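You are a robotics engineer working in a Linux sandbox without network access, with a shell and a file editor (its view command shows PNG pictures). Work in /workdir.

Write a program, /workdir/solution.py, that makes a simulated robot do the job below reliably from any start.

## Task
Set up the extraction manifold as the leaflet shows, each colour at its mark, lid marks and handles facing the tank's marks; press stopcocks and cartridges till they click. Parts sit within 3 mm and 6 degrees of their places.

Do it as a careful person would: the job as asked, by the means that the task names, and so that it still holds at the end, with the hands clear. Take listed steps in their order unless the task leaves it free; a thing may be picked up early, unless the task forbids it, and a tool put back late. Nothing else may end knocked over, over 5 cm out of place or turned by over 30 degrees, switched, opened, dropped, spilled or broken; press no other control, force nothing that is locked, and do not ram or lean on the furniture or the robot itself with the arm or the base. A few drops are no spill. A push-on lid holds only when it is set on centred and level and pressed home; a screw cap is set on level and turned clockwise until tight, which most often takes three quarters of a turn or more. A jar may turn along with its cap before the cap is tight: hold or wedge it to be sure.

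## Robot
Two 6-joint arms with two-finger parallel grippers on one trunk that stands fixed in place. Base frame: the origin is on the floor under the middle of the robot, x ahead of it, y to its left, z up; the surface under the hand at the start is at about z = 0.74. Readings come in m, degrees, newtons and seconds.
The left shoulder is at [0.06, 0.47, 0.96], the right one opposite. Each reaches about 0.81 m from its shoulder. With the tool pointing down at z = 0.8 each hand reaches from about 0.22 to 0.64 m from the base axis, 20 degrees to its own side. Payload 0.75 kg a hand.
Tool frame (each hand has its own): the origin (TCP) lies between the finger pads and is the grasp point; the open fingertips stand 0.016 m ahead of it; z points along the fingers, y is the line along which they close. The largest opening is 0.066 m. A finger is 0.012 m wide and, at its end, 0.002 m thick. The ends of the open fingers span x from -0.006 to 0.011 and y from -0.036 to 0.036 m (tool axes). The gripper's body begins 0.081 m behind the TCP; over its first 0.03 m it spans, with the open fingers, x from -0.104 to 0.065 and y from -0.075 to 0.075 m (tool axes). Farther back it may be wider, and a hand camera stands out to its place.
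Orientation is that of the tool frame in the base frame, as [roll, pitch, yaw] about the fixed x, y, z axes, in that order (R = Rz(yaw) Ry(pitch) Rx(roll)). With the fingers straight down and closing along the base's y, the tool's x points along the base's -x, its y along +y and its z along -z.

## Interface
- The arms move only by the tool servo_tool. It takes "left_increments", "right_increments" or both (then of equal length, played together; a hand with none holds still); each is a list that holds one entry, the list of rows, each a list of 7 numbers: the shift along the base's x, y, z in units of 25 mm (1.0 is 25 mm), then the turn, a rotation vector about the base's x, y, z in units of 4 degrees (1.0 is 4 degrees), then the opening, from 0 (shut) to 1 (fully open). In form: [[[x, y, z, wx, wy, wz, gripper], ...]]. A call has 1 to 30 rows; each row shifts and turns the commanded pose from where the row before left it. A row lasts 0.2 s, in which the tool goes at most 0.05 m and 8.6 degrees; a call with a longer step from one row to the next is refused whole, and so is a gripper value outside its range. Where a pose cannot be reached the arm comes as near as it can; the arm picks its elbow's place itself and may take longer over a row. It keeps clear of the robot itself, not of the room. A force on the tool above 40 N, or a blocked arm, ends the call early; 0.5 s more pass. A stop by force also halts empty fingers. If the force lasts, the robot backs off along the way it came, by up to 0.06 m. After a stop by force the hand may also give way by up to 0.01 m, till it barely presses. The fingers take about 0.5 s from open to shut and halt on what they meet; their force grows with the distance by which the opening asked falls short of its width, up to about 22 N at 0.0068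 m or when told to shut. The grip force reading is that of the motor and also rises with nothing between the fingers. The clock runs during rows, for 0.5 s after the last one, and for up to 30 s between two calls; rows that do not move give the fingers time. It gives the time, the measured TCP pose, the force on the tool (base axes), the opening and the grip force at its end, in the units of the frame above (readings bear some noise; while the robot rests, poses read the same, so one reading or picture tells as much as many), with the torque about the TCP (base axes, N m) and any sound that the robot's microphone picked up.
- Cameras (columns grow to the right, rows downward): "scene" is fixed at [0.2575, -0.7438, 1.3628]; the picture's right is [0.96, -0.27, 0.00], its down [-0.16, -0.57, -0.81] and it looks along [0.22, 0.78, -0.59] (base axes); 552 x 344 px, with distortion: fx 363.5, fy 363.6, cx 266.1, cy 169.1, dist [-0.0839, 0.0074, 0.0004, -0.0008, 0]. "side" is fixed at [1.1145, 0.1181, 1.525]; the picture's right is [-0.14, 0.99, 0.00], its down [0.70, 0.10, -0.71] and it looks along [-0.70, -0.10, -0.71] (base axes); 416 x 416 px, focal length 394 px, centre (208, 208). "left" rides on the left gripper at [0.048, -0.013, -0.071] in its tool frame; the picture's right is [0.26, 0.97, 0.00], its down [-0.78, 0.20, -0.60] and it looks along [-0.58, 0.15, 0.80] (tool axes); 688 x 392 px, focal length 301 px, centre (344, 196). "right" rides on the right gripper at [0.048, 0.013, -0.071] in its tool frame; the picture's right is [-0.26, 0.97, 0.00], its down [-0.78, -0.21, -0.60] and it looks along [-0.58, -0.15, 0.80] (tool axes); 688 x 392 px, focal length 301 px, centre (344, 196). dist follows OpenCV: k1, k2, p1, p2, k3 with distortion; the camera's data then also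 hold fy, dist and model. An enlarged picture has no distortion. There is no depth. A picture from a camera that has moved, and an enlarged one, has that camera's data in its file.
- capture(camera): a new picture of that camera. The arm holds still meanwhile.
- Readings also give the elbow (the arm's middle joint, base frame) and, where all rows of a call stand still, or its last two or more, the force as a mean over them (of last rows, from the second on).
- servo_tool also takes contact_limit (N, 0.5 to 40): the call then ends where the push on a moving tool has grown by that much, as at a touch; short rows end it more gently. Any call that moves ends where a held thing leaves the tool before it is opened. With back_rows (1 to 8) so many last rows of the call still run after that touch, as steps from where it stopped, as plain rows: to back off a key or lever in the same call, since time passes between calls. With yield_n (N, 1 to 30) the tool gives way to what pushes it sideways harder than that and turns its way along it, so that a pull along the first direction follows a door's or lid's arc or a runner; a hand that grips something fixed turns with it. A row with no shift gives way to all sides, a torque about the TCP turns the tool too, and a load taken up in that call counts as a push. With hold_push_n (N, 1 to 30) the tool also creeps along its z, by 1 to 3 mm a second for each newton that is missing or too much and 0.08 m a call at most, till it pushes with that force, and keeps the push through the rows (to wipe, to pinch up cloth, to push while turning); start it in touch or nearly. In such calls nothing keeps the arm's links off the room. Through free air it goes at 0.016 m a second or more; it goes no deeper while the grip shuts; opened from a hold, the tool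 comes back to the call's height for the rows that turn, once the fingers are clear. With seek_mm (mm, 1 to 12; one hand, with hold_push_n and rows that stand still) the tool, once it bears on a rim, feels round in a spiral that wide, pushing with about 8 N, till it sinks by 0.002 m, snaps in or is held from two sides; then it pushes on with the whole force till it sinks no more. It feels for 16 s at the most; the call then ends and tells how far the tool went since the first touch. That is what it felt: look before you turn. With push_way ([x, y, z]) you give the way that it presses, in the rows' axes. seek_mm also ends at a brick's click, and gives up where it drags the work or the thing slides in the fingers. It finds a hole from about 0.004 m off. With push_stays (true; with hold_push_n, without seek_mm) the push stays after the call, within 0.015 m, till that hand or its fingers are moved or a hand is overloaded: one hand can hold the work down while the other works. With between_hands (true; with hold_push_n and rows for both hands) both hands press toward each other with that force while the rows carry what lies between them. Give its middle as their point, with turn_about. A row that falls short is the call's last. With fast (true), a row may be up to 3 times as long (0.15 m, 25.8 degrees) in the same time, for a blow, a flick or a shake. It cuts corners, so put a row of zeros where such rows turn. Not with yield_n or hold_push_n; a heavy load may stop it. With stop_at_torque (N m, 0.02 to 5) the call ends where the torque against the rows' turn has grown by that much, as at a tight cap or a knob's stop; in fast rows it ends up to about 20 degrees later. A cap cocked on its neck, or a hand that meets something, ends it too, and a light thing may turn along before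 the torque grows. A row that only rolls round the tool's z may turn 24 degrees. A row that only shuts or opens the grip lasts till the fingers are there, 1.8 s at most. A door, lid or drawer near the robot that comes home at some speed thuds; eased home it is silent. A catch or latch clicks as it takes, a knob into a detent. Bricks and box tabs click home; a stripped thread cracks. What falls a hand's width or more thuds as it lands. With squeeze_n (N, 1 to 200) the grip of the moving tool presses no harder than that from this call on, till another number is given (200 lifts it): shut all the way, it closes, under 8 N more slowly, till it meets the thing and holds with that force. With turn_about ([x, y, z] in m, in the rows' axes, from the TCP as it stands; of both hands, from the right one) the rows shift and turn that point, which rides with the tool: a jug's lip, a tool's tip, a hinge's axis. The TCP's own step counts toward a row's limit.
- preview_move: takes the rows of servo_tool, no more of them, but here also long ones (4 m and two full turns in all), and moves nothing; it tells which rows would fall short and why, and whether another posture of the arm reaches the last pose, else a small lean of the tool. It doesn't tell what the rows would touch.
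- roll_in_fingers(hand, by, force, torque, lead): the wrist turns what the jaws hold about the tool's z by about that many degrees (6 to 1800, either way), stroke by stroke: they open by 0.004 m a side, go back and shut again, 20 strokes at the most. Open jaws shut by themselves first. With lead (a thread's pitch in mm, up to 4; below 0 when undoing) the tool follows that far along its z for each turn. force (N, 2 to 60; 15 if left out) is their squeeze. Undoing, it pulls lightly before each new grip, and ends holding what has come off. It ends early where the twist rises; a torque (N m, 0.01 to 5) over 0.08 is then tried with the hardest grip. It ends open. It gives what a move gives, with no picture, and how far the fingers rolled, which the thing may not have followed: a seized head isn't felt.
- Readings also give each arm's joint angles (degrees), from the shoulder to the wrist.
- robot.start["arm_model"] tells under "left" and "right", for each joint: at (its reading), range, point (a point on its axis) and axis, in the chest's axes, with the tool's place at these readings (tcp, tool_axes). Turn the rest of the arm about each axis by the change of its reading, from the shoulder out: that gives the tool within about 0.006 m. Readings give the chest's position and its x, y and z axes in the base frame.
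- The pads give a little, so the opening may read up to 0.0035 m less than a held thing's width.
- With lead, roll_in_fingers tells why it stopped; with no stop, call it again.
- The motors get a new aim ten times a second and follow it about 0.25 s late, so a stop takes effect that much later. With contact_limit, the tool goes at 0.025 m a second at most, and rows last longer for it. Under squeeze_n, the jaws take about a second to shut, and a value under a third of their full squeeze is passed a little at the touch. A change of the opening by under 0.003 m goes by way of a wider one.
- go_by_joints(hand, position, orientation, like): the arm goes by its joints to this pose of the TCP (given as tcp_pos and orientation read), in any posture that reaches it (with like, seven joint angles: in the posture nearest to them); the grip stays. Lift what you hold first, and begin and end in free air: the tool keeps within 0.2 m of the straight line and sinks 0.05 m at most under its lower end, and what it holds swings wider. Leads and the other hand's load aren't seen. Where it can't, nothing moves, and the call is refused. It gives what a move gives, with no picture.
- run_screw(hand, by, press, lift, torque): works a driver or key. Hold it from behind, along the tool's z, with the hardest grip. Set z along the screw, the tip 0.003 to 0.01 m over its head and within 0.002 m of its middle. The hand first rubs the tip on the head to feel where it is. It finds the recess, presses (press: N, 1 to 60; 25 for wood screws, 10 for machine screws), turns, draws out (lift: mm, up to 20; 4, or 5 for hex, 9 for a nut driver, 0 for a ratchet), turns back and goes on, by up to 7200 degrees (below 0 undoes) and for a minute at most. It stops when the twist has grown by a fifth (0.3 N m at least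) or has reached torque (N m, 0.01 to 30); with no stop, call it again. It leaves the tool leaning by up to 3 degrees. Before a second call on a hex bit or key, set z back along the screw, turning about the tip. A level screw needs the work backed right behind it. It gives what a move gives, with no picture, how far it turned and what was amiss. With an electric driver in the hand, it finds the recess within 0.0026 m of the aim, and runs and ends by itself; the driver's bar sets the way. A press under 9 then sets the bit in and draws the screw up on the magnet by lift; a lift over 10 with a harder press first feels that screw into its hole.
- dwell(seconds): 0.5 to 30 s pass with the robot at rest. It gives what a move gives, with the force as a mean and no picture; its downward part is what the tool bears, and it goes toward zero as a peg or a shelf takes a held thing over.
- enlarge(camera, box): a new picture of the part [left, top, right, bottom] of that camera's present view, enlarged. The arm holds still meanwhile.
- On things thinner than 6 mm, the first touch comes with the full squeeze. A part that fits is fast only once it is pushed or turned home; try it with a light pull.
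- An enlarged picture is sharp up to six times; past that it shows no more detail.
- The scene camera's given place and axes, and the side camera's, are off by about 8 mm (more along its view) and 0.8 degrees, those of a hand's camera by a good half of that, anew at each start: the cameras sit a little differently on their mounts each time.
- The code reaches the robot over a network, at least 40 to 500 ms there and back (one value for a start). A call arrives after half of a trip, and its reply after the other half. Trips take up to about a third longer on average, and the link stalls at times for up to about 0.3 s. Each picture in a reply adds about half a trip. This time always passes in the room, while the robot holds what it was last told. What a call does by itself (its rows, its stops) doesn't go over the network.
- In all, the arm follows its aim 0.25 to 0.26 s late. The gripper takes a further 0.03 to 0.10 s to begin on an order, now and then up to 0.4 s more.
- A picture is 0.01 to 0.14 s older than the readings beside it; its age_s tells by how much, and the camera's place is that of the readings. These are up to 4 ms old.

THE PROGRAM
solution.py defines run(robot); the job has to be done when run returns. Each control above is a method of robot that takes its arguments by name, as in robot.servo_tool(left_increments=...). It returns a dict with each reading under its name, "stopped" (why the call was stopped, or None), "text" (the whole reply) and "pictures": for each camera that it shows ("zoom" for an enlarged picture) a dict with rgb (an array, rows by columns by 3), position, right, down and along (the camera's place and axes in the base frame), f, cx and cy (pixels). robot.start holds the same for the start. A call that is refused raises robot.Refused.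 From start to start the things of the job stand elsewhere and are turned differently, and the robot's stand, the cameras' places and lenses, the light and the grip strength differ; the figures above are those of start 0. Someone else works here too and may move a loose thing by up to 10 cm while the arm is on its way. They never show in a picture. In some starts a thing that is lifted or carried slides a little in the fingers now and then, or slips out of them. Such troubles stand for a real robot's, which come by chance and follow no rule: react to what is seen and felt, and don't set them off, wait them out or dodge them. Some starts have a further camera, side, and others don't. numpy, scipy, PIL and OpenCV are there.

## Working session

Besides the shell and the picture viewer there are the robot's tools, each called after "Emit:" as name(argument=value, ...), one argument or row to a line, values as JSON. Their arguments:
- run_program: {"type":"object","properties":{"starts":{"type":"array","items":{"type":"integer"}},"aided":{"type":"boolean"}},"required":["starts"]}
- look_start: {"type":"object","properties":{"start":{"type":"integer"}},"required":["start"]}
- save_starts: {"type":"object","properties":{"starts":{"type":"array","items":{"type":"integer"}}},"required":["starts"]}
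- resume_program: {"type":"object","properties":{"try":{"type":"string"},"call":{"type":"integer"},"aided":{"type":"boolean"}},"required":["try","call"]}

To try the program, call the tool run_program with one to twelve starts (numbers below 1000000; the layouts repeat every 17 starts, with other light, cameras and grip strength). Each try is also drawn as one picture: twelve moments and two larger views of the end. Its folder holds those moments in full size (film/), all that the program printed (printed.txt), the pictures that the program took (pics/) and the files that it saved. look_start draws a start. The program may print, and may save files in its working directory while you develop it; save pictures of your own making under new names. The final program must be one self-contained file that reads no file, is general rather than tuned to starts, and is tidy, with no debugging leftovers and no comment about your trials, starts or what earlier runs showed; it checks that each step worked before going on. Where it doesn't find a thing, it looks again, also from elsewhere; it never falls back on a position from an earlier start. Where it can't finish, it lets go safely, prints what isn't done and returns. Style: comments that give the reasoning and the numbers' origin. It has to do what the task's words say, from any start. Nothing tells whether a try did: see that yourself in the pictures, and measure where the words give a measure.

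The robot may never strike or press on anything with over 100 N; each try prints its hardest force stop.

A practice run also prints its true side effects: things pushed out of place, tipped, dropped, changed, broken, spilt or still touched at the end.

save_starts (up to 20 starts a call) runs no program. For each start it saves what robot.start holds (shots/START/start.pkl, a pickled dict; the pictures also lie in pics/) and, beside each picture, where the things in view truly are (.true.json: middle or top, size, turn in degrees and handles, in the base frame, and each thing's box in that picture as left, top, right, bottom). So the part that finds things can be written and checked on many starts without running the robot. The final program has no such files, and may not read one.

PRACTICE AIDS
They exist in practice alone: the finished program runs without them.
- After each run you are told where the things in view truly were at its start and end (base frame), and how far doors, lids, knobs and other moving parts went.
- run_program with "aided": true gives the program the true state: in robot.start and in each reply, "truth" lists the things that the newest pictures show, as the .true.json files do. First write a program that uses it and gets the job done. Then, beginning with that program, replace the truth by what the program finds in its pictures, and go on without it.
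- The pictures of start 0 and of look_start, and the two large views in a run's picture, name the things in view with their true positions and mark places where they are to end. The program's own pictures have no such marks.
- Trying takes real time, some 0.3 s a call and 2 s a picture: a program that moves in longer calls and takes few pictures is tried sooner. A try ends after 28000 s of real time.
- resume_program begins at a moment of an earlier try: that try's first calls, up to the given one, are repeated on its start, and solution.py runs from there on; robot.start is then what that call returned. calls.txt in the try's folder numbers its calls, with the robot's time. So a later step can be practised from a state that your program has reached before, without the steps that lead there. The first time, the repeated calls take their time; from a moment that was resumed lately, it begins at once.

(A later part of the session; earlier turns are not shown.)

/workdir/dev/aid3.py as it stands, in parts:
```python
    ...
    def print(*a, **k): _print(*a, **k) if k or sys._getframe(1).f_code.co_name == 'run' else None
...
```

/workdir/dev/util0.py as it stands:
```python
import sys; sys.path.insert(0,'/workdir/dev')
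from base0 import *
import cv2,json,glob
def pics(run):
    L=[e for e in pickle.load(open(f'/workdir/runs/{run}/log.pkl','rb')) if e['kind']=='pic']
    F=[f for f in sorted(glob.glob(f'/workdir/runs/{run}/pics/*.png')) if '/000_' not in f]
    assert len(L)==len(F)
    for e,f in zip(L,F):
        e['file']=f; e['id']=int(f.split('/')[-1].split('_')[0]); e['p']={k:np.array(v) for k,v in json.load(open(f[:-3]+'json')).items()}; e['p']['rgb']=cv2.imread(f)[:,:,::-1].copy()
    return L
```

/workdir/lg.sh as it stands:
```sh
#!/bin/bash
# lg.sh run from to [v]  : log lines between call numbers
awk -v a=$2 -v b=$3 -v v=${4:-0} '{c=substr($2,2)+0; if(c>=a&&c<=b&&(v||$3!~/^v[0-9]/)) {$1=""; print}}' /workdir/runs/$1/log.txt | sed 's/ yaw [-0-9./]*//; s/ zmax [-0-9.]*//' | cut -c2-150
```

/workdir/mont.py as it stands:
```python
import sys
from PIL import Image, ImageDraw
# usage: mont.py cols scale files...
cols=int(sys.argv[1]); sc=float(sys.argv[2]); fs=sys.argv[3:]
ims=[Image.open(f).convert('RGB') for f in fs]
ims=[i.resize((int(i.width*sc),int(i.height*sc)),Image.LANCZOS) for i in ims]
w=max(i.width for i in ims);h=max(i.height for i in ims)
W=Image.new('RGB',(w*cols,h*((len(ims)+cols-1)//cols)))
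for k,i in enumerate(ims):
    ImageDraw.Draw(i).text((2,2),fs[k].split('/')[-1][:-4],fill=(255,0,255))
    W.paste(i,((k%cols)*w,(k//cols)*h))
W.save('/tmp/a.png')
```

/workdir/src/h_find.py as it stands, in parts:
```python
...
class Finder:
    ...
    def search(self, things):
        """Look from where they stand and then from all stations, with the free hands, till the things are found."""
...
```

```bash
cd /workdir; ./lg.sh 017_start7 605 628 1 | cut -c1-125; echo; ./lg.sh 017_start9 490 520 1 | cut -c1-125; echo; ./lg.sh 017_start11 660 674 1 | cut -c1-125; echo;  ./lg.sh 017_start8 705 754 1 | cut -c1-125
```

```text
c605 v150 l yellow stopcock m0.50 n18 [-0.6 0.6 2.2 2.5 1.1 3. ] err [-4. 2.6 1.8] tilt 2.6/0
c605 v150 l lid m0.46 n27 [0.3 -0.4 -1.3 -0. -0.4 0.3] err [-4.1 2.4 -1.5] tilt 0.5/0
c605 v151 r yellow stopcock m0.78 n50 [-0.5 -1.3 -2. 0.4 -1.2 -0.6] err [-4.5 1.5 -2.4] tilt 0.8/0
c605 v151 r lid m0.70 n88 [-7.4 -6.6 1.2 -0.6 0.6 -1.1] err [-11.5 -3.6 1. ] tilt 1.6/0
c605 v150 l yellow stopcock m0.46 n19 [-0.2 0.9 3.3 2. 1.4 1.9] err [-4. 2.5 2. ] tilt 2.6/0
c605 v150 l lid m0.42 n30 [0.2 -0.1 -0.2 -0.1 -0.4 0.1] err [-4.1 2.4 -1.5] tilt 0.6/0
c605 v151 r yellow stopcock m0.80 n52 [3. 2. -1. 0.2 -1.5 -1. ] err [-1.5 4.3 -2.5] tilt 1.0/0
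c605 v151 r lid m0.77 n80 [-4.8 -3.7 2.5 -0.5 0.5 -1. ] err [-8.8 -1. 1.1] tilt 1.5/0
c605 MEASURE True off [-0.7 -0.3 0.2] ang [0. 0.2 0.4] truly [-0.2 -0.3 0.1] tilt 0
c605 RESULT yellow stopcock True truly [-0.2 -0.3 0.1] tilt 0 cpu 7
c605 INSTALL green stopcock
c605 PLAN green stopcock 2.2R(1,z13 l120^)(2,z23 l30) [370.4 -10.4 1005.8]
c609 v152 r green stopcock m0.85 n70 [-1.5 -0. 1.1 -0.2 0.3 0.3] err [-3.2 2.7 1.1] tilt 123.2/124
c611 settle right 2 [-0.4 0.9 0.4 0.1 -0.1 0. ]
c612 settle right 0 [1. 0. -0. 0.1 -0.2 -0.1]
c613 grip right 0.0 11.6 [-0. 0.6 0.1]
c615 v153 r green stopcock m0.61 n66 [0.2 -0.8 0.9 2.4 0.4 -1.4] err [-3.6 2.3 1.7] tilt 125.8/126
c615 v153 r green stopcock m0.62 n66 [-0.9 -2.9 3.2 16.1 -4.1 1.4] err [-3.5 2.3 1.7] tilt 125.5/126
c615 v153 r green stopcock m0.61 n68 [1.4 1.8 -0.7 -11.5 4.8 -4.5] err [-3.6 2.3 1.7] tilt 125.9/126
c615 v153 r green stopcock m0.64 n63 [-1.7 -4.2 5.7 28.8 -8.4 3.7] err [-3.4 2.3 1.6] tilt 124.3/126
c615 v153 r green stopcock m0.32 n54 [0.8 2.4 -1.7 -10.4 0.9 -0.9] err [-2.5 3.1 -0.5] tilt 141.4/126
c615 v153 r green stopcock m0.23 n43 [0.7 0.4 -0.4 -5.5 -2.2 -4.9] err [-4.3 3.8 3.7] tilt 70.6/126
c615 v153 r green stopcock m0.25 n54 [0.6 2.5 -2.2 -13.5 -1.7 -1.2] err [-1.8 2.9 -2.1] tilt 154.3/126
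c615 PLAN green stopcock 2.1R(1,z12 l122^)(2,z23 l30) [370.4 -10.4 1005.8]
c619 v154 l green stopcock m0.79 n60 [-1.7 3.4 0.7 -0.7 -0.2 1.2] err [-6.1 2.6 0.6] tilt 71.7/72
c622 settle left 3 [1.1 0.7 0.5 0.1 -0.2 0.1]
c626 settle left 3 [0.6 -2.3 3.5 -0.8 -0.1 -0. ]
c627 grip left 0.0 0.0 [0.6 2.3 -1.1]
c627 TROUBLE the fingers missed the green stopcock
c628 grip left 10.0 9.9 [-0.2 -0.1 -0.1]

c490 v108 l green stopcock m0.87 n67 [-0.4 -0. -0.1 0.4 0.6 0.3] err [3. -3.5 -0.3] tilt 88.7/90
c493 settle left 3 [-0.7 0.8 -1. -0.1 -0.2 0.1]
c494 settle left 0 [-0. 0.3 0.8 -0. 0.1 0.1]
c495 grip left 0.0 10.4 [-0. -0.1 0.1]
c497 v109 l green stopcock m0.08 n17 [0.8 2.2 0.9 -4.5 1.7 -0.3] err [7.1 -8.6 -0.5] tilt 84.4/85
c497 v109 l green stopcock m0.33 n13 [0.3 3.7 2.9 -16.2 4.1 -3.5] err [6.6 -4.8 0.9] tilt 61.9/85
c497 v109 l green stopcock m0.06 n17 [0.1 1. 0.9 -2. 1.1 -1.2] err [6. -10.7 1.1] tilt 99.8/85
c497 v109 l green stopcock m0.21 n11 [1.3 4.9 2.6 -11.4 3.6 -1.1] err [7.9 -4.4 -2.6] tilt 52.6/85
c497 v109 l green stopcock m0.08 n13 [1.7 4.6 1.2 0.4 -0.4 0.4] err [7.5 -8.7 2.5] tilt 115.5/85
c497 v109 l green stopcock m0.38 n11 [2. 5.2 2.1 -8.5 5.3 0.8] err [8.8 -5.5 -6.2] tilt 37.3/85
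c497 v109 l green stopcock m0.17 n17 [1.7 4.3 1.4 12.7 -3.2 -1.8] err [7.1 -9.1 3.1] tilt 140.0/85
c497 PLAN green stopcock 5.5L(2,z22 l91^) [362.9 149. 747.8]
c501 settle left 2 [-0.8 1.6 0.7 0.3 0.2 -0.2]
c503 grip left 21.4 21.4 [0.1 0.4 0.2]
c505 v110 l green stopcock m0.23 n66 [8.2 -10. -4.6 -6.8 2.7 2.4] err [6.6 -3.8 -5.4] tilt 95.8/90
c505 v110 rests green stopcock m0.85 n74 err [4.7 -3.6 0.2] tilt 89.0/90
c505 PLAN green stopcock 6.2L(3,z20 l88^) [388.8 31.5 747.8] cpu 3
c508 v111 l green stopcock m0.83 n70 [-0.1 -0. -0.4 -0.3 -0.4 0.1] err [4.5 -3.6 -0.2] tilt 89.2/90
c511 settle left 3 [-1.2 -0.5 -0.2 -0. 0.2 0. ]
c512 settle left 0 [0.8 -0.5 0.6 0. 0. 0.2]
c513 grip left 0.0 0.0 [0.4 0.4 0.1]
c513 TROUBLE the fingers missed the green stopcock
c514 grip left 10.0 10.1 [0.4 -0.9 -0.1]
c516 grip right 22.5 22.5 [0.3 -0.1 0.2]
c516 PLAN green stopcock 6.4L(3,z21 l93^) [369.4 66.4 747.8] cpu 3
c519 v112 l green stopcock m0.00 n71 [0. 0. 0. 0. -0. -0.] err [76.5 213.4 -0.2] tilt 89.2/90
c519 LOSE green stopcock sight
c519 TROUBLE the green stopcock is not where it was thought to be
c520 grip left 25.9 25.9 [-0.8 0.4 -0.2]

c660 v164 l yellow stopcock m0.39 n27 [1.2 1.5 -0.3 2.3 3.6 1.1] err [2.2 6.4 -0.9] tilt 100.7/103
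c660 v164 l yellow stopcock m0.19 n24 [-0.2 0.5 -0.5 1. -0.5 0.2] err [-0.2 4.7 -2.9] tilt 87.8/103
c660 v164 l yellow stopcock m0.39 n27 [-2.5 1.2 -5.1 13.7 -2.2 -7.1] err [2.5 7.3 -0.8] tilt 100.4/103
c660 v164 l yellow stopcock m0.15 n36 [-1.5 -0.6 -0.3 -0.7 0.5 -0.1] err [-2.8 3.9 -5.4] tilt 77.0/103
c660 v164 l yellow stopcock m0.34 n33 [-3.6 2.1 -5.4 2.1 -1.9 -2.7] err [2.1 9.2 -2.4] tilt 124.0/103
c660 v164 l yellow stopcock m0.23 n33 [3.2 1.8 4.3 11.8 -2.4 -10.2] err [1.2 4.2 -1.9] tilt 51.1/103
c660 v164 l yellow stopcock m0.19 n45 [-6. -2.5 -0.7 2. 10.4 6.5] err [-2.2 7.2 3.5] tilt 133.5/103
c662 settle left 1 [-0.4 -1.1 1.2 -0.1 0.1 0. ]
c664 grip left 21.8 22.0 [0.4 -0.1 -0. ]
c666 v165 l yellow stopcock m0.40 n65 [3.2 3.1 -2.3 5.6 -11.2 0.9] err [-0.6 1.8 3.3] tilt 55.1/90
c666 v165 rests yellow stopcock m0.87 n74 err [-1.9 2.4 -0.1] tilt 88.5/90
c666 PLAN yellow stopcock 6.3L(3,z16 l88^) [446.6 137.3 747.8] cpu 2
c669 v166 l yellow stopcock m0.83 n70 [0.4 0. -0.1 0.7 -0.5 -0.2] err [-1.4 2.5 -0.2] tilt 88.8/90
c670 settle left 1 [-0.6 0.8 0. 0.2 0.3 0. ]
c672 settle left 1 [0.9 -0.6 0.2 -0.3 -0.3 0.1]
c673 grip left 0.0 0.0 [0.4 0.1 0.4]
c673 TROUBLE the fingers missed the yellow stopcock
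c674 grip left 10.0 10.1 [0.6 0.1 -0.1]

c706 settle left 2 [-0.2 -0.3 1. -0.1 0. -0.2]
c708 settle left 1 [0.4 -0.2 0.8 -0.2 0. -0. ]
c709 grip left 0.0 10.8 [0.5 -0.4 1.4]
c710 grip right 22.6 22.4 [0.5 1. 0.7]
c713 v177 l red stopcock m0.31 n33 [0.8 2. -0.1 -3.1 -0.8 2.3] err [-3.3 -2.6 -1.4] tilt 107.4/105
c713 v177 l red stopcock m0.29 n28 [-0.9 -1.5 -0.6 -4.4 -7.5 0.4] err [-5.6 -6.1 -2.6] tilt 92.7/105
c713 v177 l red stopcock m0.31 n20 [0.8 0.5 -0.7 -1.3 1.7 2.7] err [-2.4 -3.6 -0.4] tilt 118.3/105
c713 v177 l red stopcock m0.21 n29 [-1.4 -1.6 0.1 -2.3 1.3 2.2] err [-7.7 -5. -4.6] tilt 82.4/105
c713 v177 l red stopcock m0.20 n22 [0.8 -0.7 1.1 -4.3 2.5 3.4] err [-1.3 -4.7 2.3] tilt 132.2/105
c713 v177 l red stopcock m0.15 n37 [-1.1 1.2 -0.9 4.9 -5. -1.4] err [-8.1 -2. -5.6] tilt 56.6/105
c713 v177 l red stopcock m0.27 n24 [-1.5 -0.5 -0.8 6.7 -4.3 -5.6] err [1. -0.5 3.1] tilt 135.4/105
c716 settle left 2 [1.3 0.8 0.4 -0.1 -0.3 0.1]
c718 grip left 21.8 21.9 [0.8 -1.1 -0.2]
c720 v178 l red stopcock m0.38 n65 [-0.9 3.9 -4.6 -0.4 -6.2 1. ] err [0.1 -2.7 -0.2] tilt 48.2/90
c720 v178 rests red stopcock m0.85 n73 err [0. -2.6 -0.3] tilt 88.8/90
c720 PLAN red stopcock 6.2L(3,z22 l89^) [309.9 209.5 747.8] cpu 4
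c723 v179 l red stopcock m0.83 n67 [0.1 0.2 0.2 0.2 -0.7 0.2] err [0.1 -2.4 -0.1] tilt 89.0/90
c724 settle left 1 [-0.1 0.9 -1. 0.2 0.2 -0. ]
c725 settle left 0 [0.6 -0.3 0.4 -0. 0. -0. ]
c726 grip left 0.0 16.1 [0.5 -0.3 0.4]
c727 TEXT [] stopped in row 2 (left hand): the force on the tool passed its limit at 40 N (the readings are from after the st
c727 TROUBLE the left arm was stopped: stopped in row 2 (left hand): the force on the tool passed its limit at 40 N (the read
c728 grip right 22.4 22.4 [-0.1 -0.6 -0.1]
c729 grip left 0.0 0.0 [0.6 1.2 0. ]
c729 LOSE red stopcock get_clear
c730 grip left 10.0 10.1 [-0.8 0.2 -0.1]
c745 v180 rests red stopcock m0.83 n73 err [2.6 -5.8 -5.3] tilt 93.3/90
c745 FOUND red stopcock err [0.5 -4.5 0.3] tilt 93.3/90
c745 PLAN red stopcock 6.4L(3,z8 l87^) [381.4 67.6 749.3]
c748 v181 l red stopcock m0.78 n75 [0. 0.8 -2.3 4.2 -3.5 1.5] err [0.1 -3.5 -0.6] tilt 88.3/90
c750 settle left 2 [0.5 -0.1 -0.5 0.1 -0.3 0.4]
c751 settle left 0 [0.1 -0.3 0.1 -0. -0.1 0.3]
c752 grip left 0.0 8.0 [-1. -0.8 0.1]
c753 TROUBLE the red stopcock has slipped out
c754 grip right 22.4 22.4 [0.3 -0.6 -0.3]
```

```bash
cd /workdir/runs; rm -f /tmp/a.png; python3 ../mont.py 3 0.7 017_start9/v108.jpg 017_start9/v109.jpg 017_start9/v111.jpg 017_start11/v164.jpg 017_start8/v177.jpg 017_start7/v154.jpg 017_start7/v153.jpg 017_start7/v150.jpg 017_start7/v151.jpg; cd ..; ./lg.sh 017_start9 441 490 | grep -v settle | cut -c1-125;  ./lg.sh 017_start11 636 660 | grep -v settle| cut -c1-125; ./lg.sh 017_start8 689 709 | grep -v settle| cut -c1-125
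```

```text
c441 MEASURE True off [0. -0.1 0.1] ang [0.1 -0.8 2. ] truly [-0.5 -0.2 0.1] tilt 0
c441 RESULT yellow stopcock True truly [-0.5 -0.2 0.1] tilt 0 cpu 5
c441 INSTALL green stopcock
c441 PLAN green stopcock 2.4R(-1,z13 l120)(3,z23 l45^) [353. -11.9 1014.5]
c450 grip right 0.0 11.5 [-1.5 -1.5 0.3]
c452 PLAN green stopcock 2.3R(-1,z13 l120)(3,z23 l45^) [353. -11.9 1014.5]
c460 grip left 0.0 11.0 [-0. 0.1 0.1]
c461 grip right 22.3 22.5 [-0.1 -0.4 -0.4]
c468 grip left 21.8 21.8 [0.7 -0.4 1.6]
c470 PLAN green stopcock 6.4L(3,z9 l87^) [411.5 57.6 747.8] cpu 3
c479 grip left 0.0 11.5 [0.1 0.3 -0. ]
c485 grip left 22.5 22.7 [-0.6 0.4 -0.5]
c487 PLAN green stopcock 6.5L(3,z22 l91^) [369.5 41.4 747.8] cpu 2
c636 MEASURE True off [0. -0.1 0.5] ang [0.9 -0.5 -0.2] truly [0.4 0.9 0.1] tilt 0
c636 RESULT red stopcock True truly [0.4 0.9 0.1] tilt 0 cpu 4
c636 INSTALL yellow stopcock
c636 PLAN yellow stopcock 2.2R(-0,z13 l120)(3,z23 l45^) [353. -11.9 1014.5]
c646 grip right 0.0 11.5 [-0.4 0.7 0.2]
c648 PLAN yellow stopcock 2.1R(0,z12 l119)(3,z23 l45^) [353. -11.9 1014.5]
c656 grip left 0.0 10.8 [0.6 0.3 -0.6]
c657 grip right 22.5 22.3 [-0.7 1.3 0.5]
c689 MEASURE True off [-1.6 -1.1 -0.7] ang [0.9 -1.1 -0.3] truly [-0.6 0.2 0.4] tilt 0
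c689 RESULT lid True truly [-0.6 0.2 0.4] tilt 0 cpu 11
c689 INSTALL red stopcock
c689 PLAN red stopcock 2.1R(-0,z13 l120)(2,z23 l30) [353. -11.9 1014.5]
c699 grip right 0.0 11.4 [1.3 -0.2 -0.2]
c701 PLAN red stopcock 2.2R(0,z12 l119)(3,z23 l45^) [353. -11.9 1014.5]
c709 grip left 0.0 10.8 [0.5 -0.4 1.4]
```

View /tmp/a.png

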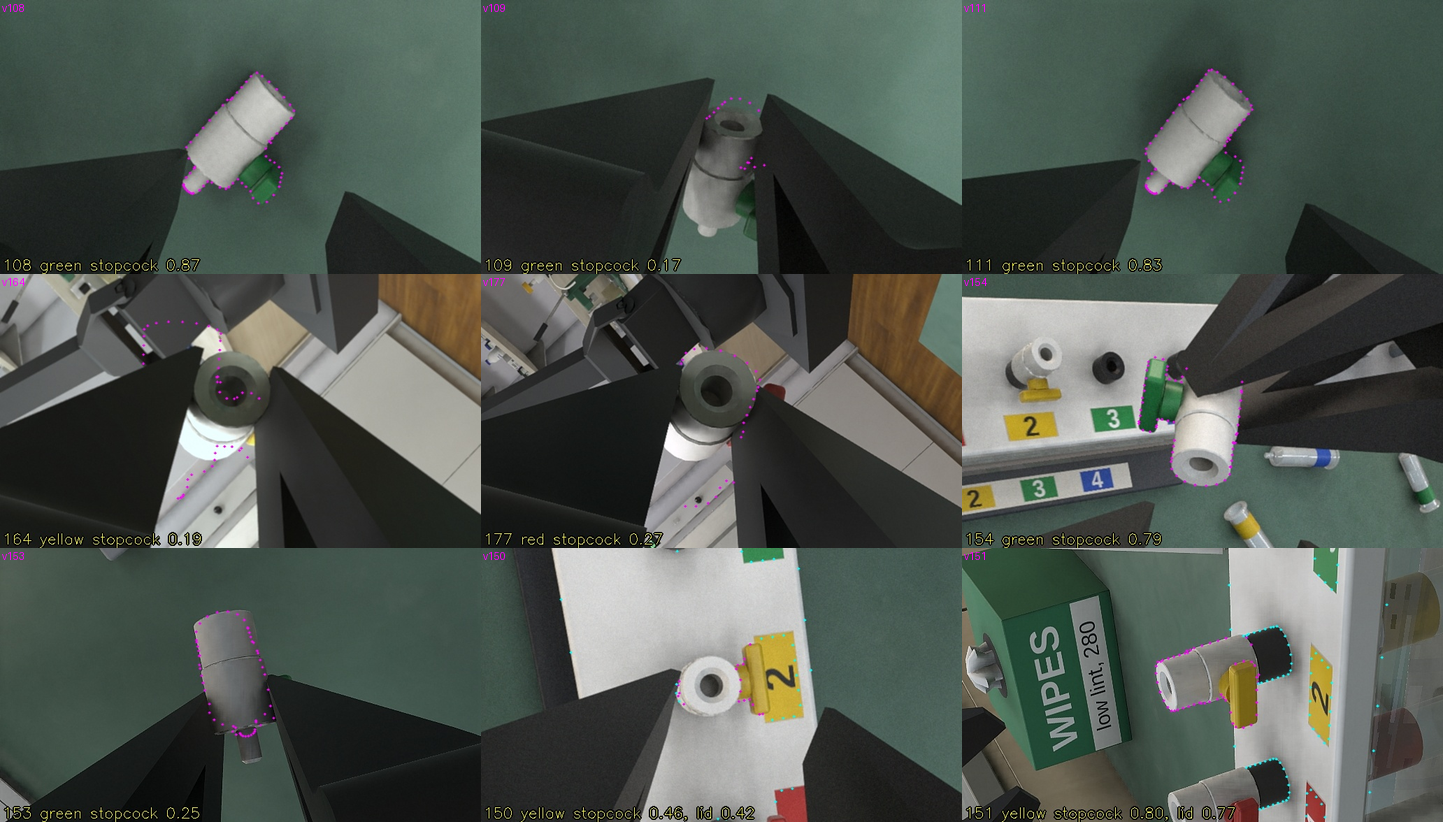

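```bash
cd /workdir; for c in 675 701 735 752 769; do ./lg.sh 017_start9 $c $c 1 | tail -n 7 | cut -c1-125; done
```

```text
c675 v144 r red cartridge m0.65 n40 [2.3 3.6 -0.7 2.6 -1. 0. ] err [5.6 -1.6 -0.5] tilt 2.3/1
c675 v144 r lid m0.62 n13 [0.9 -0.4 -0.2 0.1 -0.2 1. ] err [4.2 -4.3 -0.3] tilt 0.5/0
c675 v144 r red stopcock m0.80 n47 [-0.2 -0.4 0.4 0. -0.5 -0.4] err [3.9 -3.8 -0.1] tilt 0.3/0
c675 v145 l red cartridge m0.86 n54 [-1.2 1.4 1.9 -0.8 -0.5 0. ] err [2.4 -1.6 2.1] tilt 1.3/1
c675 v145 l lid m0.84 n79 [0.2 -0.8 -0.6 -0.3 0.2 -0.3] err [3.7 -4.5 -0.8] tilt 1.0/0
c675 v145 l red stopcock m0.68 n17 [1.2 -1.6 -2. 0. -0.1 0.3] err [5.4 -5. -2.4] tilt 0.6/0
c675 MEASURE True off [0.8 2. 10.7] ang [0. -0.3 1.9] truly [-2.2 1.5 10.1] tilt 1
c701 v146 r red cartridge m0.62 n34 [0.3 0.6 0.3 5. -4.2 -0. ] err [0.7 -7.3 0.4] tilt 5.8/1
c701 v146 r lid m0.71 n27 [-0.8 -0.6 0.2 0.3 -0.8 -0.8] err [1.1 -6.2 1.3] tilt 0.7/1
c701 v146 r red stopcock m0.81 n46 [-0.2 -0.5 0.3 0.1 -0.1 0.7] err [2.9 -4.8 0.6] tilt 0.7/1
c701 v147 l red cartridge m0.82 n48 [-1.6 1.8 3.1 -1.7 -1. 0. ] err [0.9 -1.8 3.3] tilt 2.6/1
c701 v147 l lid m0.84 n74 [0. -0. -0.3 -0. 0.2 -0. ] err [2.3 -5.4 0.7] tilt 0.8/1
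c701 v147 l red stopcock m0.68 n17 [1.2 -1.8 -2. 0. -0. 0.4] err [4.3 -6. -1.7] tilt 0.7/1
c701 MEASURE True off [-0.2 -0.3 3.8] ang [-1.4 -0.2 -1.4] truly [0.7 1.6 5.1] tilt 1
c735 v154 r yellow cartridge m0.75 n45 [-0.2 -0.3 0.3 5.6 -4.3 -0.3] err [0.1 -8.2 0.5] tilt 7.5/1
c735 v154 r lid m0.73 n29 [0.6 0.4 0.1 -0.3 0.1 0.4] err [3.6 -3.4 0.1] tilt 0.6/0
c735 v154 r yellow stopcock m0.82 n47 [-0.4 -0.6 0.4 -0.1 0. 1.4] err [2.9 -5. 0.3] tilt 0.5/0
c735 v155 l yellow cartridge m0.84 n49 [0.2 -0.2 -0.1 -0. 0. 0. ] err [3.2 -4.5 0.4] tilt 0.9/1
c735 v155 l lid m0.84 n116 [-0.3 0.5 0.4 0. -0.2 -0. ] err [2.7 -3.4 0.4] tilt 0.2/0
c735 v155 l yellow stopcock m0.68 n26 [1. -0.9 -1. -0.1 -0.2 1. ] err [4.3 -5.3 -1.1] tilt 0.3/0
c735 MEASURE True off [-1.2 2.1 10.5] ang [1.1 0.3 0.7] truly [-2.2 -0.3 10.1] tilt 1
c752 v156 r yellow cartridge m0.61 n36 [0.3 0.6 0.2 5.1 -3.1 -0.1] err [1.2 -5.9 0.4] tilt 4.5/1
c752 v156 r lid m0.79 n43 [-0.9 -0.8 -0.9 -0. 0.2 -0.6] err [1.7 -5.3 0.7] tilt 0.9/0
c752 v156 r yellow stopcock m0.77 n45 [-0.2 -0.2 0.8 -0.3 -0.2 2.1] err [2.6 -3.9 0.1] tilt 1.1/1
c752 v157 l yellow cartridge m0.78 n48 [0.2 -0.2 0.1 -0.5 -0.3 0. ] err [2.8 -3.3 0.4] tilt 1.7/1
c752 v157 l lid m0.84 n121 [0.1 -0.2 -1. -0.4 -0.3 -0. ] err [2.5 -4.5 0.6] tilt 1.1/0
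c752 v157 l yellow stopcock m0.67 n26 [1.2 -1.3 -0.4 -0.4 0. 1.8] err [4. -5. -1.1] tilt 1.1/1
c752 MEASURE True off [-0.1 0.1 5.7] ang [-0.5 0.8 7.6] truly [-0.1 0.1 7.1] tilt 1
c769 v158 r yellow cartridge m0.65 n34 [0.5 1. -0.3 3. -2.5 -0. ] err [2.5 -5.2 -0.3] tilt 2.7/1
c769 v158 r lid m0.42 n49 [2.3 0.3 -1.8 -0.4 -0.5 1.4] err [2.8 -4.2 4.7] tilt 2.9/0
c769 v158 r yellow stopcock m0.58 n50 [0.2 1. 2.4 0.7 0.3 2.5] err [2.3 -6.3 1.2] tilt 2.5/8
c769 v159 l yellow cartridge m0.78 n37 [0.4 -1. 1.4 -2.4 -1.6 0.1] err [2.9 -3.8 1.4] tilt 3.1/1
c769 v159 l lid m0.84 n121 [0.9 -2. -3.1 -0.4 -1.3 0.3] err [1.1 -6.5 3.4] tilt 2.6/0
c769 v159 l yellow stopcock m0.48 n23 [5.3 -4.3 -2.1 0.1 -0.1 -4.9] err [7.4 -10.9 -3.3] tilt 2.6/8
c769 MEASURE True off [-0.4 -1. 3.2] ang [1.3 0.4 0.2] truly [-1.2 -0.8 11.1] tilt 1
```

```bash
cd /workdir/runs/017_start9; rm -f /tmp/a.png; python3 ../../mont.py 2 1.1 v144.jpg v145.jpg v146.jpg v147.jpg v154.jpg v155.jpg; cat ../../dev/v1.py
```

```text
import sys; sys.path.insert(0,'/workdir/dev')
import util0, base0, json, glob, pickle, time, os
for f in sorted(glob.glob('/workdir/src/*.py')): exec(compile(open(f).read(),f,'exec'))
np.set_printoptions(precision=2,suppress=True,linewidth=170)
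U=np.array([MM]*3+[DEG]*3)
def campose(p):
    T=np.eye(4); u,_,V=np.linalg.svd(np.c_[p['right'],p['down'],p['along']]); T[:3,:3]=u@V; T[:3,3]=p['position']; return T
CN={v:k for k,v in COLOURS.items()}
def shape_of(n):
    w=n.split()
    if 'tank' in n: return tank_shape()
    if 'leaflet' in n: return leaflet_shape()
    if 'rack' in n: return rack_shape()
    if 'lid' in n: return lid_shape()
    if 'tube board' in n: return tube_board_shape()
    if 'board' in n: return cartridge_board_shape()
    return dict(tube=tube_shape,stopcock=stopcock_shape,cartridge=cartridge_shape)[w[-1]](CN[w[0]])
_S={}
def true_pose(t):
    n=t['name']
    if n not in _S: _S[n]=shape_of(n)
    return shift(*t['centre'])@turn(2,t['yaw']*DEG)@turn(0,t.get('tilt',0)*DEG)@shift(*-_S[n].middle)
def truth(s): return pickle.load(open('/workdir/dev/truth.pkl','rb'))[s%17]
def draw(view,items,sc=1.0,col=(255,0,255)):
    im=cv2.resize(np.clip(view.image,0,255).astype(np.uint8)[:,:,::-1].copy(),None,fx=sc,fy=sc,interpolation=cv2.INTER_AREA if sc<1 else cv2.INTER_CUBIC)
    for shape,pose in items:
        for u in Outline(view,shape,pose).pixels: cv2.circle(im,tuple((((u+.5)*sc-.5)*8).astype(int)),9,col,-1,cv2.LINE_AA,3)
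    return im
def label(im,t):
    cv2.putText(im,str(t),(3,13),0,.45,(0,0,0),3); cv2.putText(im,str(t),(3,13),0,.45,(0,255,255),1); return im
def grid(ims,cols,f='/tmp/a.png'):
    h=max(i.shape[0] for i in ims); w=max(i.shape[1] for i in ims); W=np.zeros((h*-(-len(ims)//cols),w*cols,3),np.uint8)
    for k,i in enumerate(ims): W[k//cols*h:k//cols*h+i.shape[0],k%cols*w:k%cols*w+i.shape[1]]=i
    cv2.imwrite(f,W)

def plot(series,w=520,h=150,title=''):
    im=np.full((h,w,3),255,np.uint8); X=np.concatenate([np.asarray(s[0],float) for s in series]); Y=np.concatenate([np.asarray(s[1],float) for s in series])
    x0,x1,y0,y1=np.nanmin(X),np.nanmax(X),np.nanmin(Y),np.nanmax(Y); f=lambda x,y:(int(35+(x-x0)/(x1-x0+1e-9)*(w-40)),int(h-8-(y-y0)/(y1-y0+1e-9)*(h-16)))
    if y0<0<y1: cv2.line(im,f(x0,0),f(x1,0),(190,190,190),1)
    for s,c in zip(series,[(200,0,0),(0,0,220),(0,150,0),(0,0,0),(200,0,200)]*5):
        P=[f(x,y) for x,y in zip(s[0],s[1]) if np.isfinite(x+y)]
        if len(s)<3: cv2.polylines(im,[np.array(P)],False,c,1,cv2.LINE_AA)
        for p in P: cv2.circle(im,p,2,c,-1)
    for t,p in ((f'{y1:.1f}',(0,12)),(f'{y0:.1f}',(0,h-4)),(f'{title} x {x0:.1f}..{x1:.1f}',(w//3,12))): cv2.putText(im,t,p,0,.4,(0,0,0),1)
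    im[-1]=0; return im

def loadv(f):
    d=pickle.load(open(f,'rb')); v=View(dict(rgb=cv2.imdecode(d['rgb'],1),f=d['f'],cx=d['c'][0],cy=d['c'][1]),d['pose'],d['gains']); return d,v
def wire(im,v,S,P,col=(255,0,255),sc=1):
    for s in S:
        L=Shape([s]).lines(carry(inverse(P),v.pose[:3,3]))[0]
        for u in v.project(carry(P,L))[0]: cv2.circle(im,tuple(np.clip(u*sc*8,-1e5,1e5).astype(int).tolist()),9,col,-1,cv2.LINE_AA,3)
    return im
def strengths(v,S,P,half=130,z=1):
    o=Outline(v,S,P); off,st=o.nearest_edges(4); im=draw(v,[],z)
    for u,n,a,s in zip(o.pixels,o.normals,off,st):
        cv2.circle(im,tuple((((u+.5)*z-.5)*8).astype(int).tolist()),10,(0,255,255) if s>.5 and abs(a)<1.8 else (0,0,255) if s<=.5 else (255,0,255),-1,cv2.LINE_AA,3)
    c=(v.project(carry(P,S.middle))[0]*z if not len(o.pixels) else o.pixels.mean(0)*z).astype(int); im=cv2.copyMakeBorder(im,half,half,half,half,0); c=np.clip(c,0,v.size*z-1)
    return im[c[1]:c[1]+2*half,c[0]:c[0]+2*half].copy()

def moves(run):
    f=open(f'/workdir/runs/{run}/moves.pkl','rb'); out=[]
    while True:
        try: out.append(pickle.load(f))
        except Exception: return out
```

View /tmp/a.png

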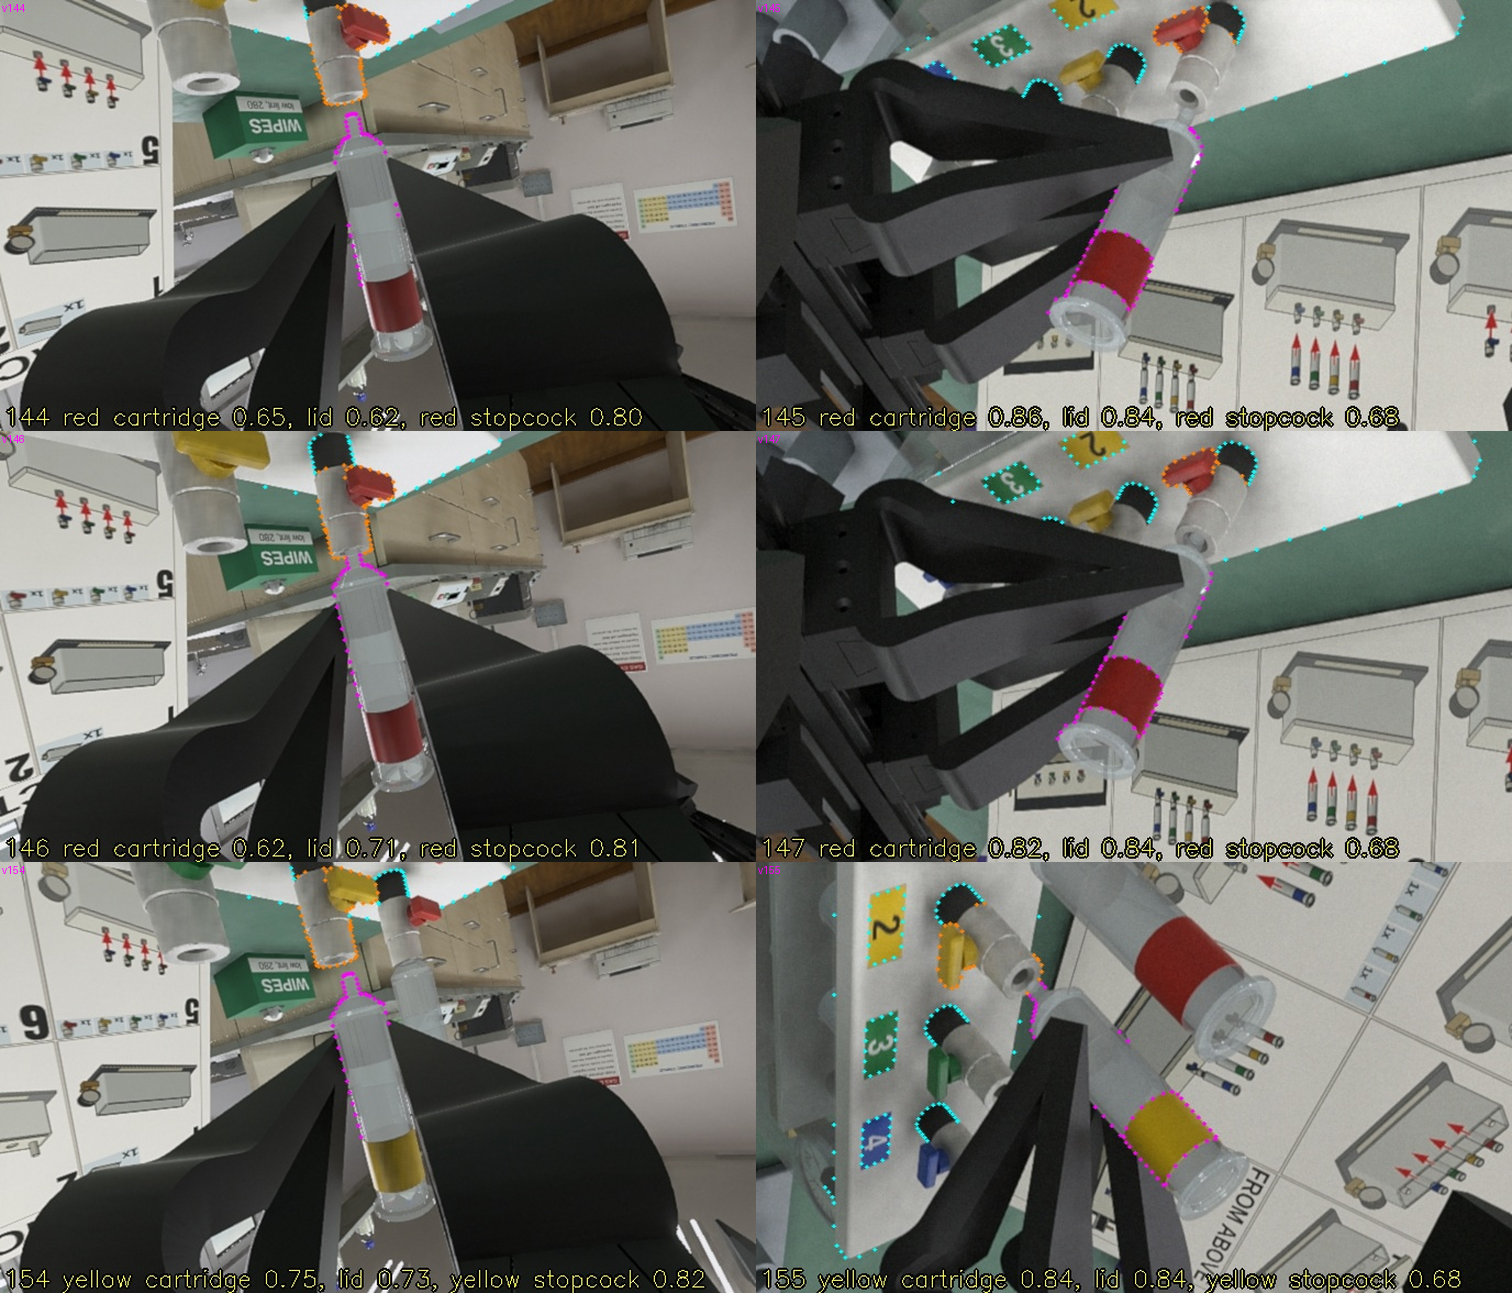

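```bash
cd /workdir; cat > pr.py <<'E'
import sys,glob,re
for d in sorted(glob.glob(f'/workdir/runs/{sys.argv[1]}_start*'),key=lambda d:int(d.split('start')[1])):
    if len(sys.argv)>2 and d.split('start')[1] not in sys.argv[2:]: continue
    cur=None
    for l in open(d+'/log.txt'):
        w=l.split()
        if len(w)<3: continue
        if w[2]=='INSTALL': cur=[d.split('start')[1],w[3][0]+w[-1][0]+'@'+w[1][1:]] if w[-1] in('stopcock','cartridge') else None
        if not cur: continue
        if w[2]=='TEXT': cur+=['S']*l.count('snap')+['P']*l.count('pop')
        if w[2]=='bear': cur.append('b'+w[3])
        if w[2]=='grip' and 'S' in cur: cur.append('o' if float(w[4]) else 'g')
        if w[2]=='clicked' and not cur[-1].startswith('b') and cur[-1] not in 'SPo':
            v=[float(x) for x in re.search(r'\[(.*?)\]',l).group(1).split()]; cur.append(f'({(v[0]**2+v[1]**2)**.5:.1f},z{v[2]:.0f})')
        if w[2]=='TROUBLE': cur.append('!')
        if w[2]=='RESULT': print(' '.join(cur)[:230], l[l.find('truly')+6:].split('cpu')[0].strip()); cur=None
E
python3 pr.py 017
```

```text
5 rs@826 (2.3,z5) (0.3,z5) (1.5,z5) (1.0,z6) (0.7,z5) (0.4,z5) (0.9,z5) (0.7,z6) (1.0,z5) (0.4,z6) (0.4,z6) (1.7,z6) ! b2 S b2.5 o [-0.1 0.3 0.1] tilt 0 yaw -1
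5 ys@933 ! b2 S b2.5 P o S g b2 b2.5 o [-0.7 0.1 0.1] tilt 0 yaw -1
5 gs@1020 ! (1.3,z4) b2 b4 S b2.5 o [-0.4 0. 0.1] tilt 0 yaw 0
5 bs@1078 b2 S b2.5 o [0. -1.1 0.1] tilt 0 yaw 2
7 rs@485 (4.5,z6) (1.2,z4) b2 b4 S b2.5 o [-0.2 0.8 0.1] tilt 0 yaw -4
7 ys@535 ! b2 S b2.5 o [-0.2 -0.3 0.1] tilt 0 yaw 0
7 gs@605 ! (1.2,z4) (2.1,z4) b2 b4 S b2.5 o [-0.2 -0.4 0.1] tilt 0 yaw 2
7 bs@698 b2 S b2.5 o [-0.1 -0.5 0.1] tilt 0 yaw -1
7 rc@760 ! (1.3,z4) P b2 b4 S b7 S b2.5 o [1. 1.1 -0.9] tilt 1 yaw 35
7 yc@833 (1.0,z4) (0.4,z4) (0.7,z4) (0.0,z4) P S P S ! o g o g (0.7,z4) P S P S ! o g b2 b4 b7 S b2.5 o [0. 1. -0.9] tilt 1 yaw -174
7 gc@1017 (2.9,z5) P S P S P S ! o g (1.3,z5) (1.3,z5) (1.1,z5) (1.4,z5) P S P b2 b4 S b7 S b2.5 o [0. 0.3 -0.9] tilt 1 yaw 173
8 rs@689 ! ! (2.4,z5) b2 S b2.5 o [-0.3 -0.2 0.1] tilt 0 yaw -1
8 ys@822 ! S b2 b2.5 o [-0.8 -0.7 0.1] tilt 0 yaw 1
8 gs@963 ! (1.6,z7) (1.4,z6) b2 S b2.5 o [0.3 0.1 0.1] tilt 0 yaw 0
8 bs@1023 b2 S b2.5 o [0.4 0.1 0.1] tilt 0 yaw -1
8 rc@1068 (0.4,z3) (0.3,z3) b2 b4 b7 S b2.5 o [0.9 -1.3 -0.9] tilt 1 yaw 66
9 rs@327 S b2 b2.5 o [0.3 -0.1 0.1] tilt 0 yaw 0
9 ys@392 (1.4,z5) (0.5,z3) b2 S b2.5 o [-0.5 -0.2 0.1] tilt 0 yaw 2
9 gs@441 ! ! S b2 b2.5 o [-0.2 0.6 0.1] tilt 0 yaw 3
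9 bs@602 b2 S b2.5 o [-0. 0.4 0.1] tilt 0 yaw 0
9 rc@654 P S P S b2 b4 P b7 S b11 S b2.5 P S o [-0.4 0.4 -0.9] tilt 1 yaw -115
9 yc@716 (1.1,z4) (0.3,z5) P S P b2 b4 b7 b11 S b16 ! o g b2 b4 S b2.5 P o S g b2 P b4 b7 S b2.5 o [-0.1 0.1 -0.9] tilt 1 yaw 9
9 gc@814 P S P S P S P S ! o g P ! o g (1.3,z3) (0.5,z3) b2 b4 b7 b11 b16 ! o g o g b2 b4 b7 b11 b16 ! o g b2 b4 b7 b11 b16 ! o g b2 b4 b7 b11 b16 ! o g o ! o o [325. 58.3 -172.9] tilt 88 yaw -86
11 rs@586 (1.7,z5) b2 S b2.5 P S o [0.4 0.9 0.1] tilt 0 yaw 0
11 ys@636 ! ! (0.6,z3) (2.5,z4) b2 b4 S b2.5 o [-0.5 -0.2 0.1] tilt 0 yaw -3
11 gs@780 b2 S b2.5 o [-0.2 0.6 0.1] tilt 0 yaw 2
11 bs@834 b2 b4 S b2.5 o [-0. 0.4 0.1] tilt 0 yaw -1
11 rc@884 (2.1,z4) (1.6,z4) (0.8,z4) P b2 b4 b7 b11 S S b2.5 o [-0.3 0.3 -0.9] tilt 1 yaw -104
11 yc@948 (1.6,z4) (0.2,z4) (0.6,z4) (1.8,z4) b2 b4 b7 S b2.5 o [-1.1 0.2 -0.9] tilt 2 yaw 102
11 gc@1010 (0.6,z5) (0.7,z5) (0.8,z6) (1.0,z5) (0.5,z6) (0.7,z7) ! P b2 b4 b7 b11 b16 S ! o g b2 b4 b7 b11 b16 ! o g o g b2 b4 P b7 b11 b16 ! o g b2 b4 b7 b11 b16 ! o g (1.0,z3) b2 b4 b7 b11 b16 ! o g o ! o o [-148.5 -122.2 -172.9] tilt 88 yaw -163
```

```bash
cd /workdir; ./lg.sh 017_start5 840 933 1 | grep -B1 MEASURE | grep -v '^--' | cut -c1-110;  ./lg.sh 017_start11 1010 1090 1 | grep -B1 MEASURE | grep -v '^--'| cut -c1-110; ./lg.sh 017_start5 652 826 1 | grep -B1 "MEASURE\|PLAN" | grep -v '^--'| cut -c1-110 | head -30
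```

```text
c851 v223 r lid m0.73 n166 [-0.2 -0.1 0. 0. 0.2 0. ] err [-4.3 -2. -0.9] tilt 0.5/0
c851 MEASURE True off [3.2 -0.1 43. ] ang [-1.8 -1.8 -3.3] truly [-0.4 3.3 43.1] tilt 3
c854 v225 r lid m0.70 n140 [-0. -0.4 0.3 -0.1 -0.2 -0. ] err [-4.3 -1.1 0.7] tilt 0.4/0
c854 MEASURE True off [-1. 0.8 11.5] ang [1.2 0.4 -1.3] truly [1.1 -0.6 12.1] tilt 1
c868 v227 r lid m0.72 n140 [0. -0.2 0.2 -0.1 -0.2 -0. ] err [-4.9 -0.9 0.6] tilt 0.5/0
c868 MEASURE True off [-0.9 -1.1 9.6] ang [0.3 0.1 -0.6] truly [3.2 -1.3 10.1] tilt 2
c882 v229 r lid m0.70 n139 [-0. -0.3 0.1 -0.1 -0.1 -0. ] err [-4.8 -0.7 1. ] tilt 0.5/0
c882 MEASURE True off [-0.8 0.1 10.1] ang [-0.2 0.3 -0.1] truly [2.2 -1.4 11.1] tilt 2
c899 v231 r lid m0.71 n139 [-0. -0.2 0.1 -0.1 -0.1 -0. ] err [-4.7 -0.6 0.9] tilt 0.6/0
c899 MEASURE True off [-1. -0.2 9.2] ang [0. 0.1 -0.3] truly [3.2 -1.3 10.1] tilt 2
c921 v234 r lid m0.75 n107 [-0.2 -0.2 0.1 0.1 0.5 0. ] err [-5. -1.8 -0.3] tilt 0.6/0
c921 MEASURE True off [0. -1.8 47.3] ang [-1.4 -0.9 0.2] truly [2.1 -0.4 47.1] tilt 2
c924 v236 r lid m0.49 n93 [0.4 0.9 -0.5 0. -0.2 0. ] err [-4.5 0.1 -0.3] tilt 0.1/0
c924 MEASURE True off [-1.3 -3.6 9.4] ang [-0.1 0.9 -0.6] truly [1.1 -0.6 8.1] tilt 1
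c933 v238 r lid m0.54 n90 [0.4 0.9 -0.5 0. -0.3 0.1] err [-3.6 -0.1 -0.7] tilt 0.3/0
c933 MEASURE True off [-0.1 -0.1 0.6] ang [0.7 -0.5 -1.3] truly [-0.1 0.3 0.1] tilt 0
c1010 v227 r yellow stopcock m0.73 n25 [0.7 2.8 -1.5 0.5 -0. -1.9] err [-0.1 8.2 -3.6] tilt 1.4/0
c1010 MEASURE True off [0.3 1.7 -2. ] ang [-0.3 0.4 0.1] truly [-1.1 0.2 -0.9] tilt 2
c1026 v231 l green stopcock m0.55 n36 [1.4 -2.4 -1.3 -0.1 0. 0.7] err [0.5 1.9 -2.4] tilt 1.3/0
c1026 MEASURE True off [0.1 5. 49.2] ang [0.9 1.2 2. ] truly [-4.7 2.4 49.1] tilt 2
c1029 v233 l green stopcock m0.36 n34 [-0.1 -0.5 -0.2 -0.2 0.2 1.2] err [-1.9 2.7 -2.2] tilt 1.2/0
c1029 MEASURE True off [1.4 3.9 10.9] ang [0.2 0.4 0.7] truly [-3.7 2.3 11.1] tilt 1
c1043 v235 l green stopcock m0.36 n31 [-0.2 -0.4 -0.1 -0.1 0.1 2.5] err [-2. 2.4 -2.8] tilt 0.9/0
c1043 MEASURE True off [-1.3 4. 10. ] ang [0.4 0.5 0.5] truly [-3.9 0.3 9.1] tilt 1
c1062 v237 l green stopcock m0.38 n32 [-0.2 -0.3 0.1 -0.2 0.2 1.3] err [-2.5 2.2 -2.7] tilt 1.0/0
c1062 MEASURE True off [1. 3.5 8.1] ang [1.5 -0.4 0.4] truly [-2.8 1.2 7.1] tilt 1
c1082 v242 r green stopcock m0.73 n25 [1.1 2.7 -1.8 0. -0.1 1. ] err [-0.1 8.7 -4.1] tilt 0.6/0
c1082 MEASURE True off [0.7 -3.6 50.1] ang [0.9 -2. -0.3] truly [2.1 -0.3 49.1] tilt 1
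c1085 v244 r green stopcock m0.73 n25 [1.1 2.6 -1.8 0.1 -0. 0.7] err [2.7 7. -3. ] tilt 0.7/0
c1085 MEASURE True off [0.2 2.1 9. ] ang [-2. 1.3 0.7] truly [-1.9 0.1 10.1] tilt 1
c652 v167 r rack m0.90 n119 [-0. 0.1 -0. 0. 0. -0. ] err [-4.1 -2.1 -0.1] tilt 0.3/0
c652 MEASURE True off [-0.1 1.5 0.5] ang [0.5 -0.2 0.1] truly [-0.5 -0.8 0. ] tilt 0
c652 INSTALL lid
c652 PLAN lid 1.2L(-20,z37 l30)
c665 v169 l lid m0.71 n137 [-0.9 0.4 0.3 0.4 0.5 0.2] err [-2.9 -0.4 0. ] tilt 1.1/0
c665 PLAN lid -0.9L(-19,z37 l31)
c670 v171 r tank m0.60 n214 [-0. -0.1 0.1 -0. 0.1 -0. ] err [-3.8 0.4 0.3] tilt 1.3/0
c670 MEASURE True off [2.2 -5.8 44.9] ang [0.4 -0.6 -0.7] truly [4.9 4.6 45.4] tilt 1
c674 v173 r tank m0.61 n214 [-0. -0.1 0. -0. 0. -0. ] err [-4. 0.4 0.2] tilt 1.3/0
c674 MEASURE True off [0.2 0.3 22.4] ang [1.5 1.2 -1.5] truly [-1. 2.9 23.4] tilt 3
c683 v175 r tank m0.63 n213 [0. 0. 0. -0. -0. 0.] err [-4.2 1. -0. ] tilt 1.2/0
c683 MEASURE True off [1.1 0.1 19. ] ang [1.9 0.9 -1.7] truly [-1. 2.9 19.4] tilt 3
c692 v177 r tank m0.62 n213 [-0. -0. 0. -0. -0. -0.] err [-4. 1.4 0.1] tilt 1.2/0
c692 MEASURE True off [-1.3 -0.9 18.4] ang [1.4 2.3 -0.5] truly [0.3 1. 18.4] tilt 3
c697 v179 r tank m0.60 n214 [-0. -0.1 0. -0. 0. -0. ] err [-3.8 0.9 -0.1] tilt 1.2/0
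c697 MEASURE True off [-0.4 -0.5 19.7] ang [0.9 1.6 -0.4] truly [-0.9 1.9 20.4] tilt 3
c702 v181 r tank m0.61 n214 [0. 0. -0. -0. -0. -0.] err [-3.9 0.9 0.1] tilt 1.2/0
c702 MEASURE True off [0.1 0.7 22.1] ang [0.9 1.2 -0.2] truly [-2. 2.8 23.4] tilt 2
c711 v183 r tank m0.60 n214 [0. 0.1 -0. 0. -0.1 0. ] err [-3.9 1.2 0.2] tilt 1.2/0
c711 MEASURE True off [-0.2 0.2 19. ] ang [1.3 1.3 -0.6] truly [-0.9 1.9 19.4] tilt 3
c719 v185 r tank m0.62 n212 [-0. -0.1 0. -0. 0. -0. ] err [-3.8 1.1 0.1] tilt 1.2/0
c719 MEASURE True off [-1.8 0.3 16.7] ang [2. 3.5 -0.2] truly [-0.9 1.9 17.4] tilt 5
c725 v187 r tank m0.61 n214 [0. 0. -0. -0. -0. -0.] err [-3.7 1.2 0.2] tilt 1.2/0
c725 MEASURE True off [1.9 -3. 22.5] ang [-0.2 0.6 -1.4] truly [0.9 4.1 23.4] tilt 1
c730 v189 r tank m0.61 n214 [0. -0. 0. -0. -0. -0.] err [-3.7 1.2 0.3] tilt 1.2/0
c730 MEASURE True off [1.3 0. 23.2] ang [-0.1 0.4 -0.2] truly [-2.1 3.8 24.4] tilt 1
c735 v191 r tank m0.61 n214 [-0. -0. 0. -0. 0. -0.] err [-3.6 1.2 0.3] tilt 1.2/0
c735 MEASURE True off [0.9 -0.8 21.4] ang [-0.2 0.1 -0.1] truly [-1. 2.9 22.4] tilt 1
c744 v193 r tank m0.61 n214 [-0. -0.1 0. -0. 0.1 -0. ] err [-3.7 0.7 0.4] tilt 1.3/0
c744 MEASURE True off [0.6 -0.1 20.9] ang [-0. 0.2 -0.1] truly [-1. 2.9 21.4] tilt 1
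```

```bash
cd /workdir/runs; rm -f /tmp/a.png; python3 ../mont.py 2 1.1 017_start5/v22[67].jpg 017_start11/v23[45].jpg 017_start5/v19[01].jpg
```

```text
(no output)
```

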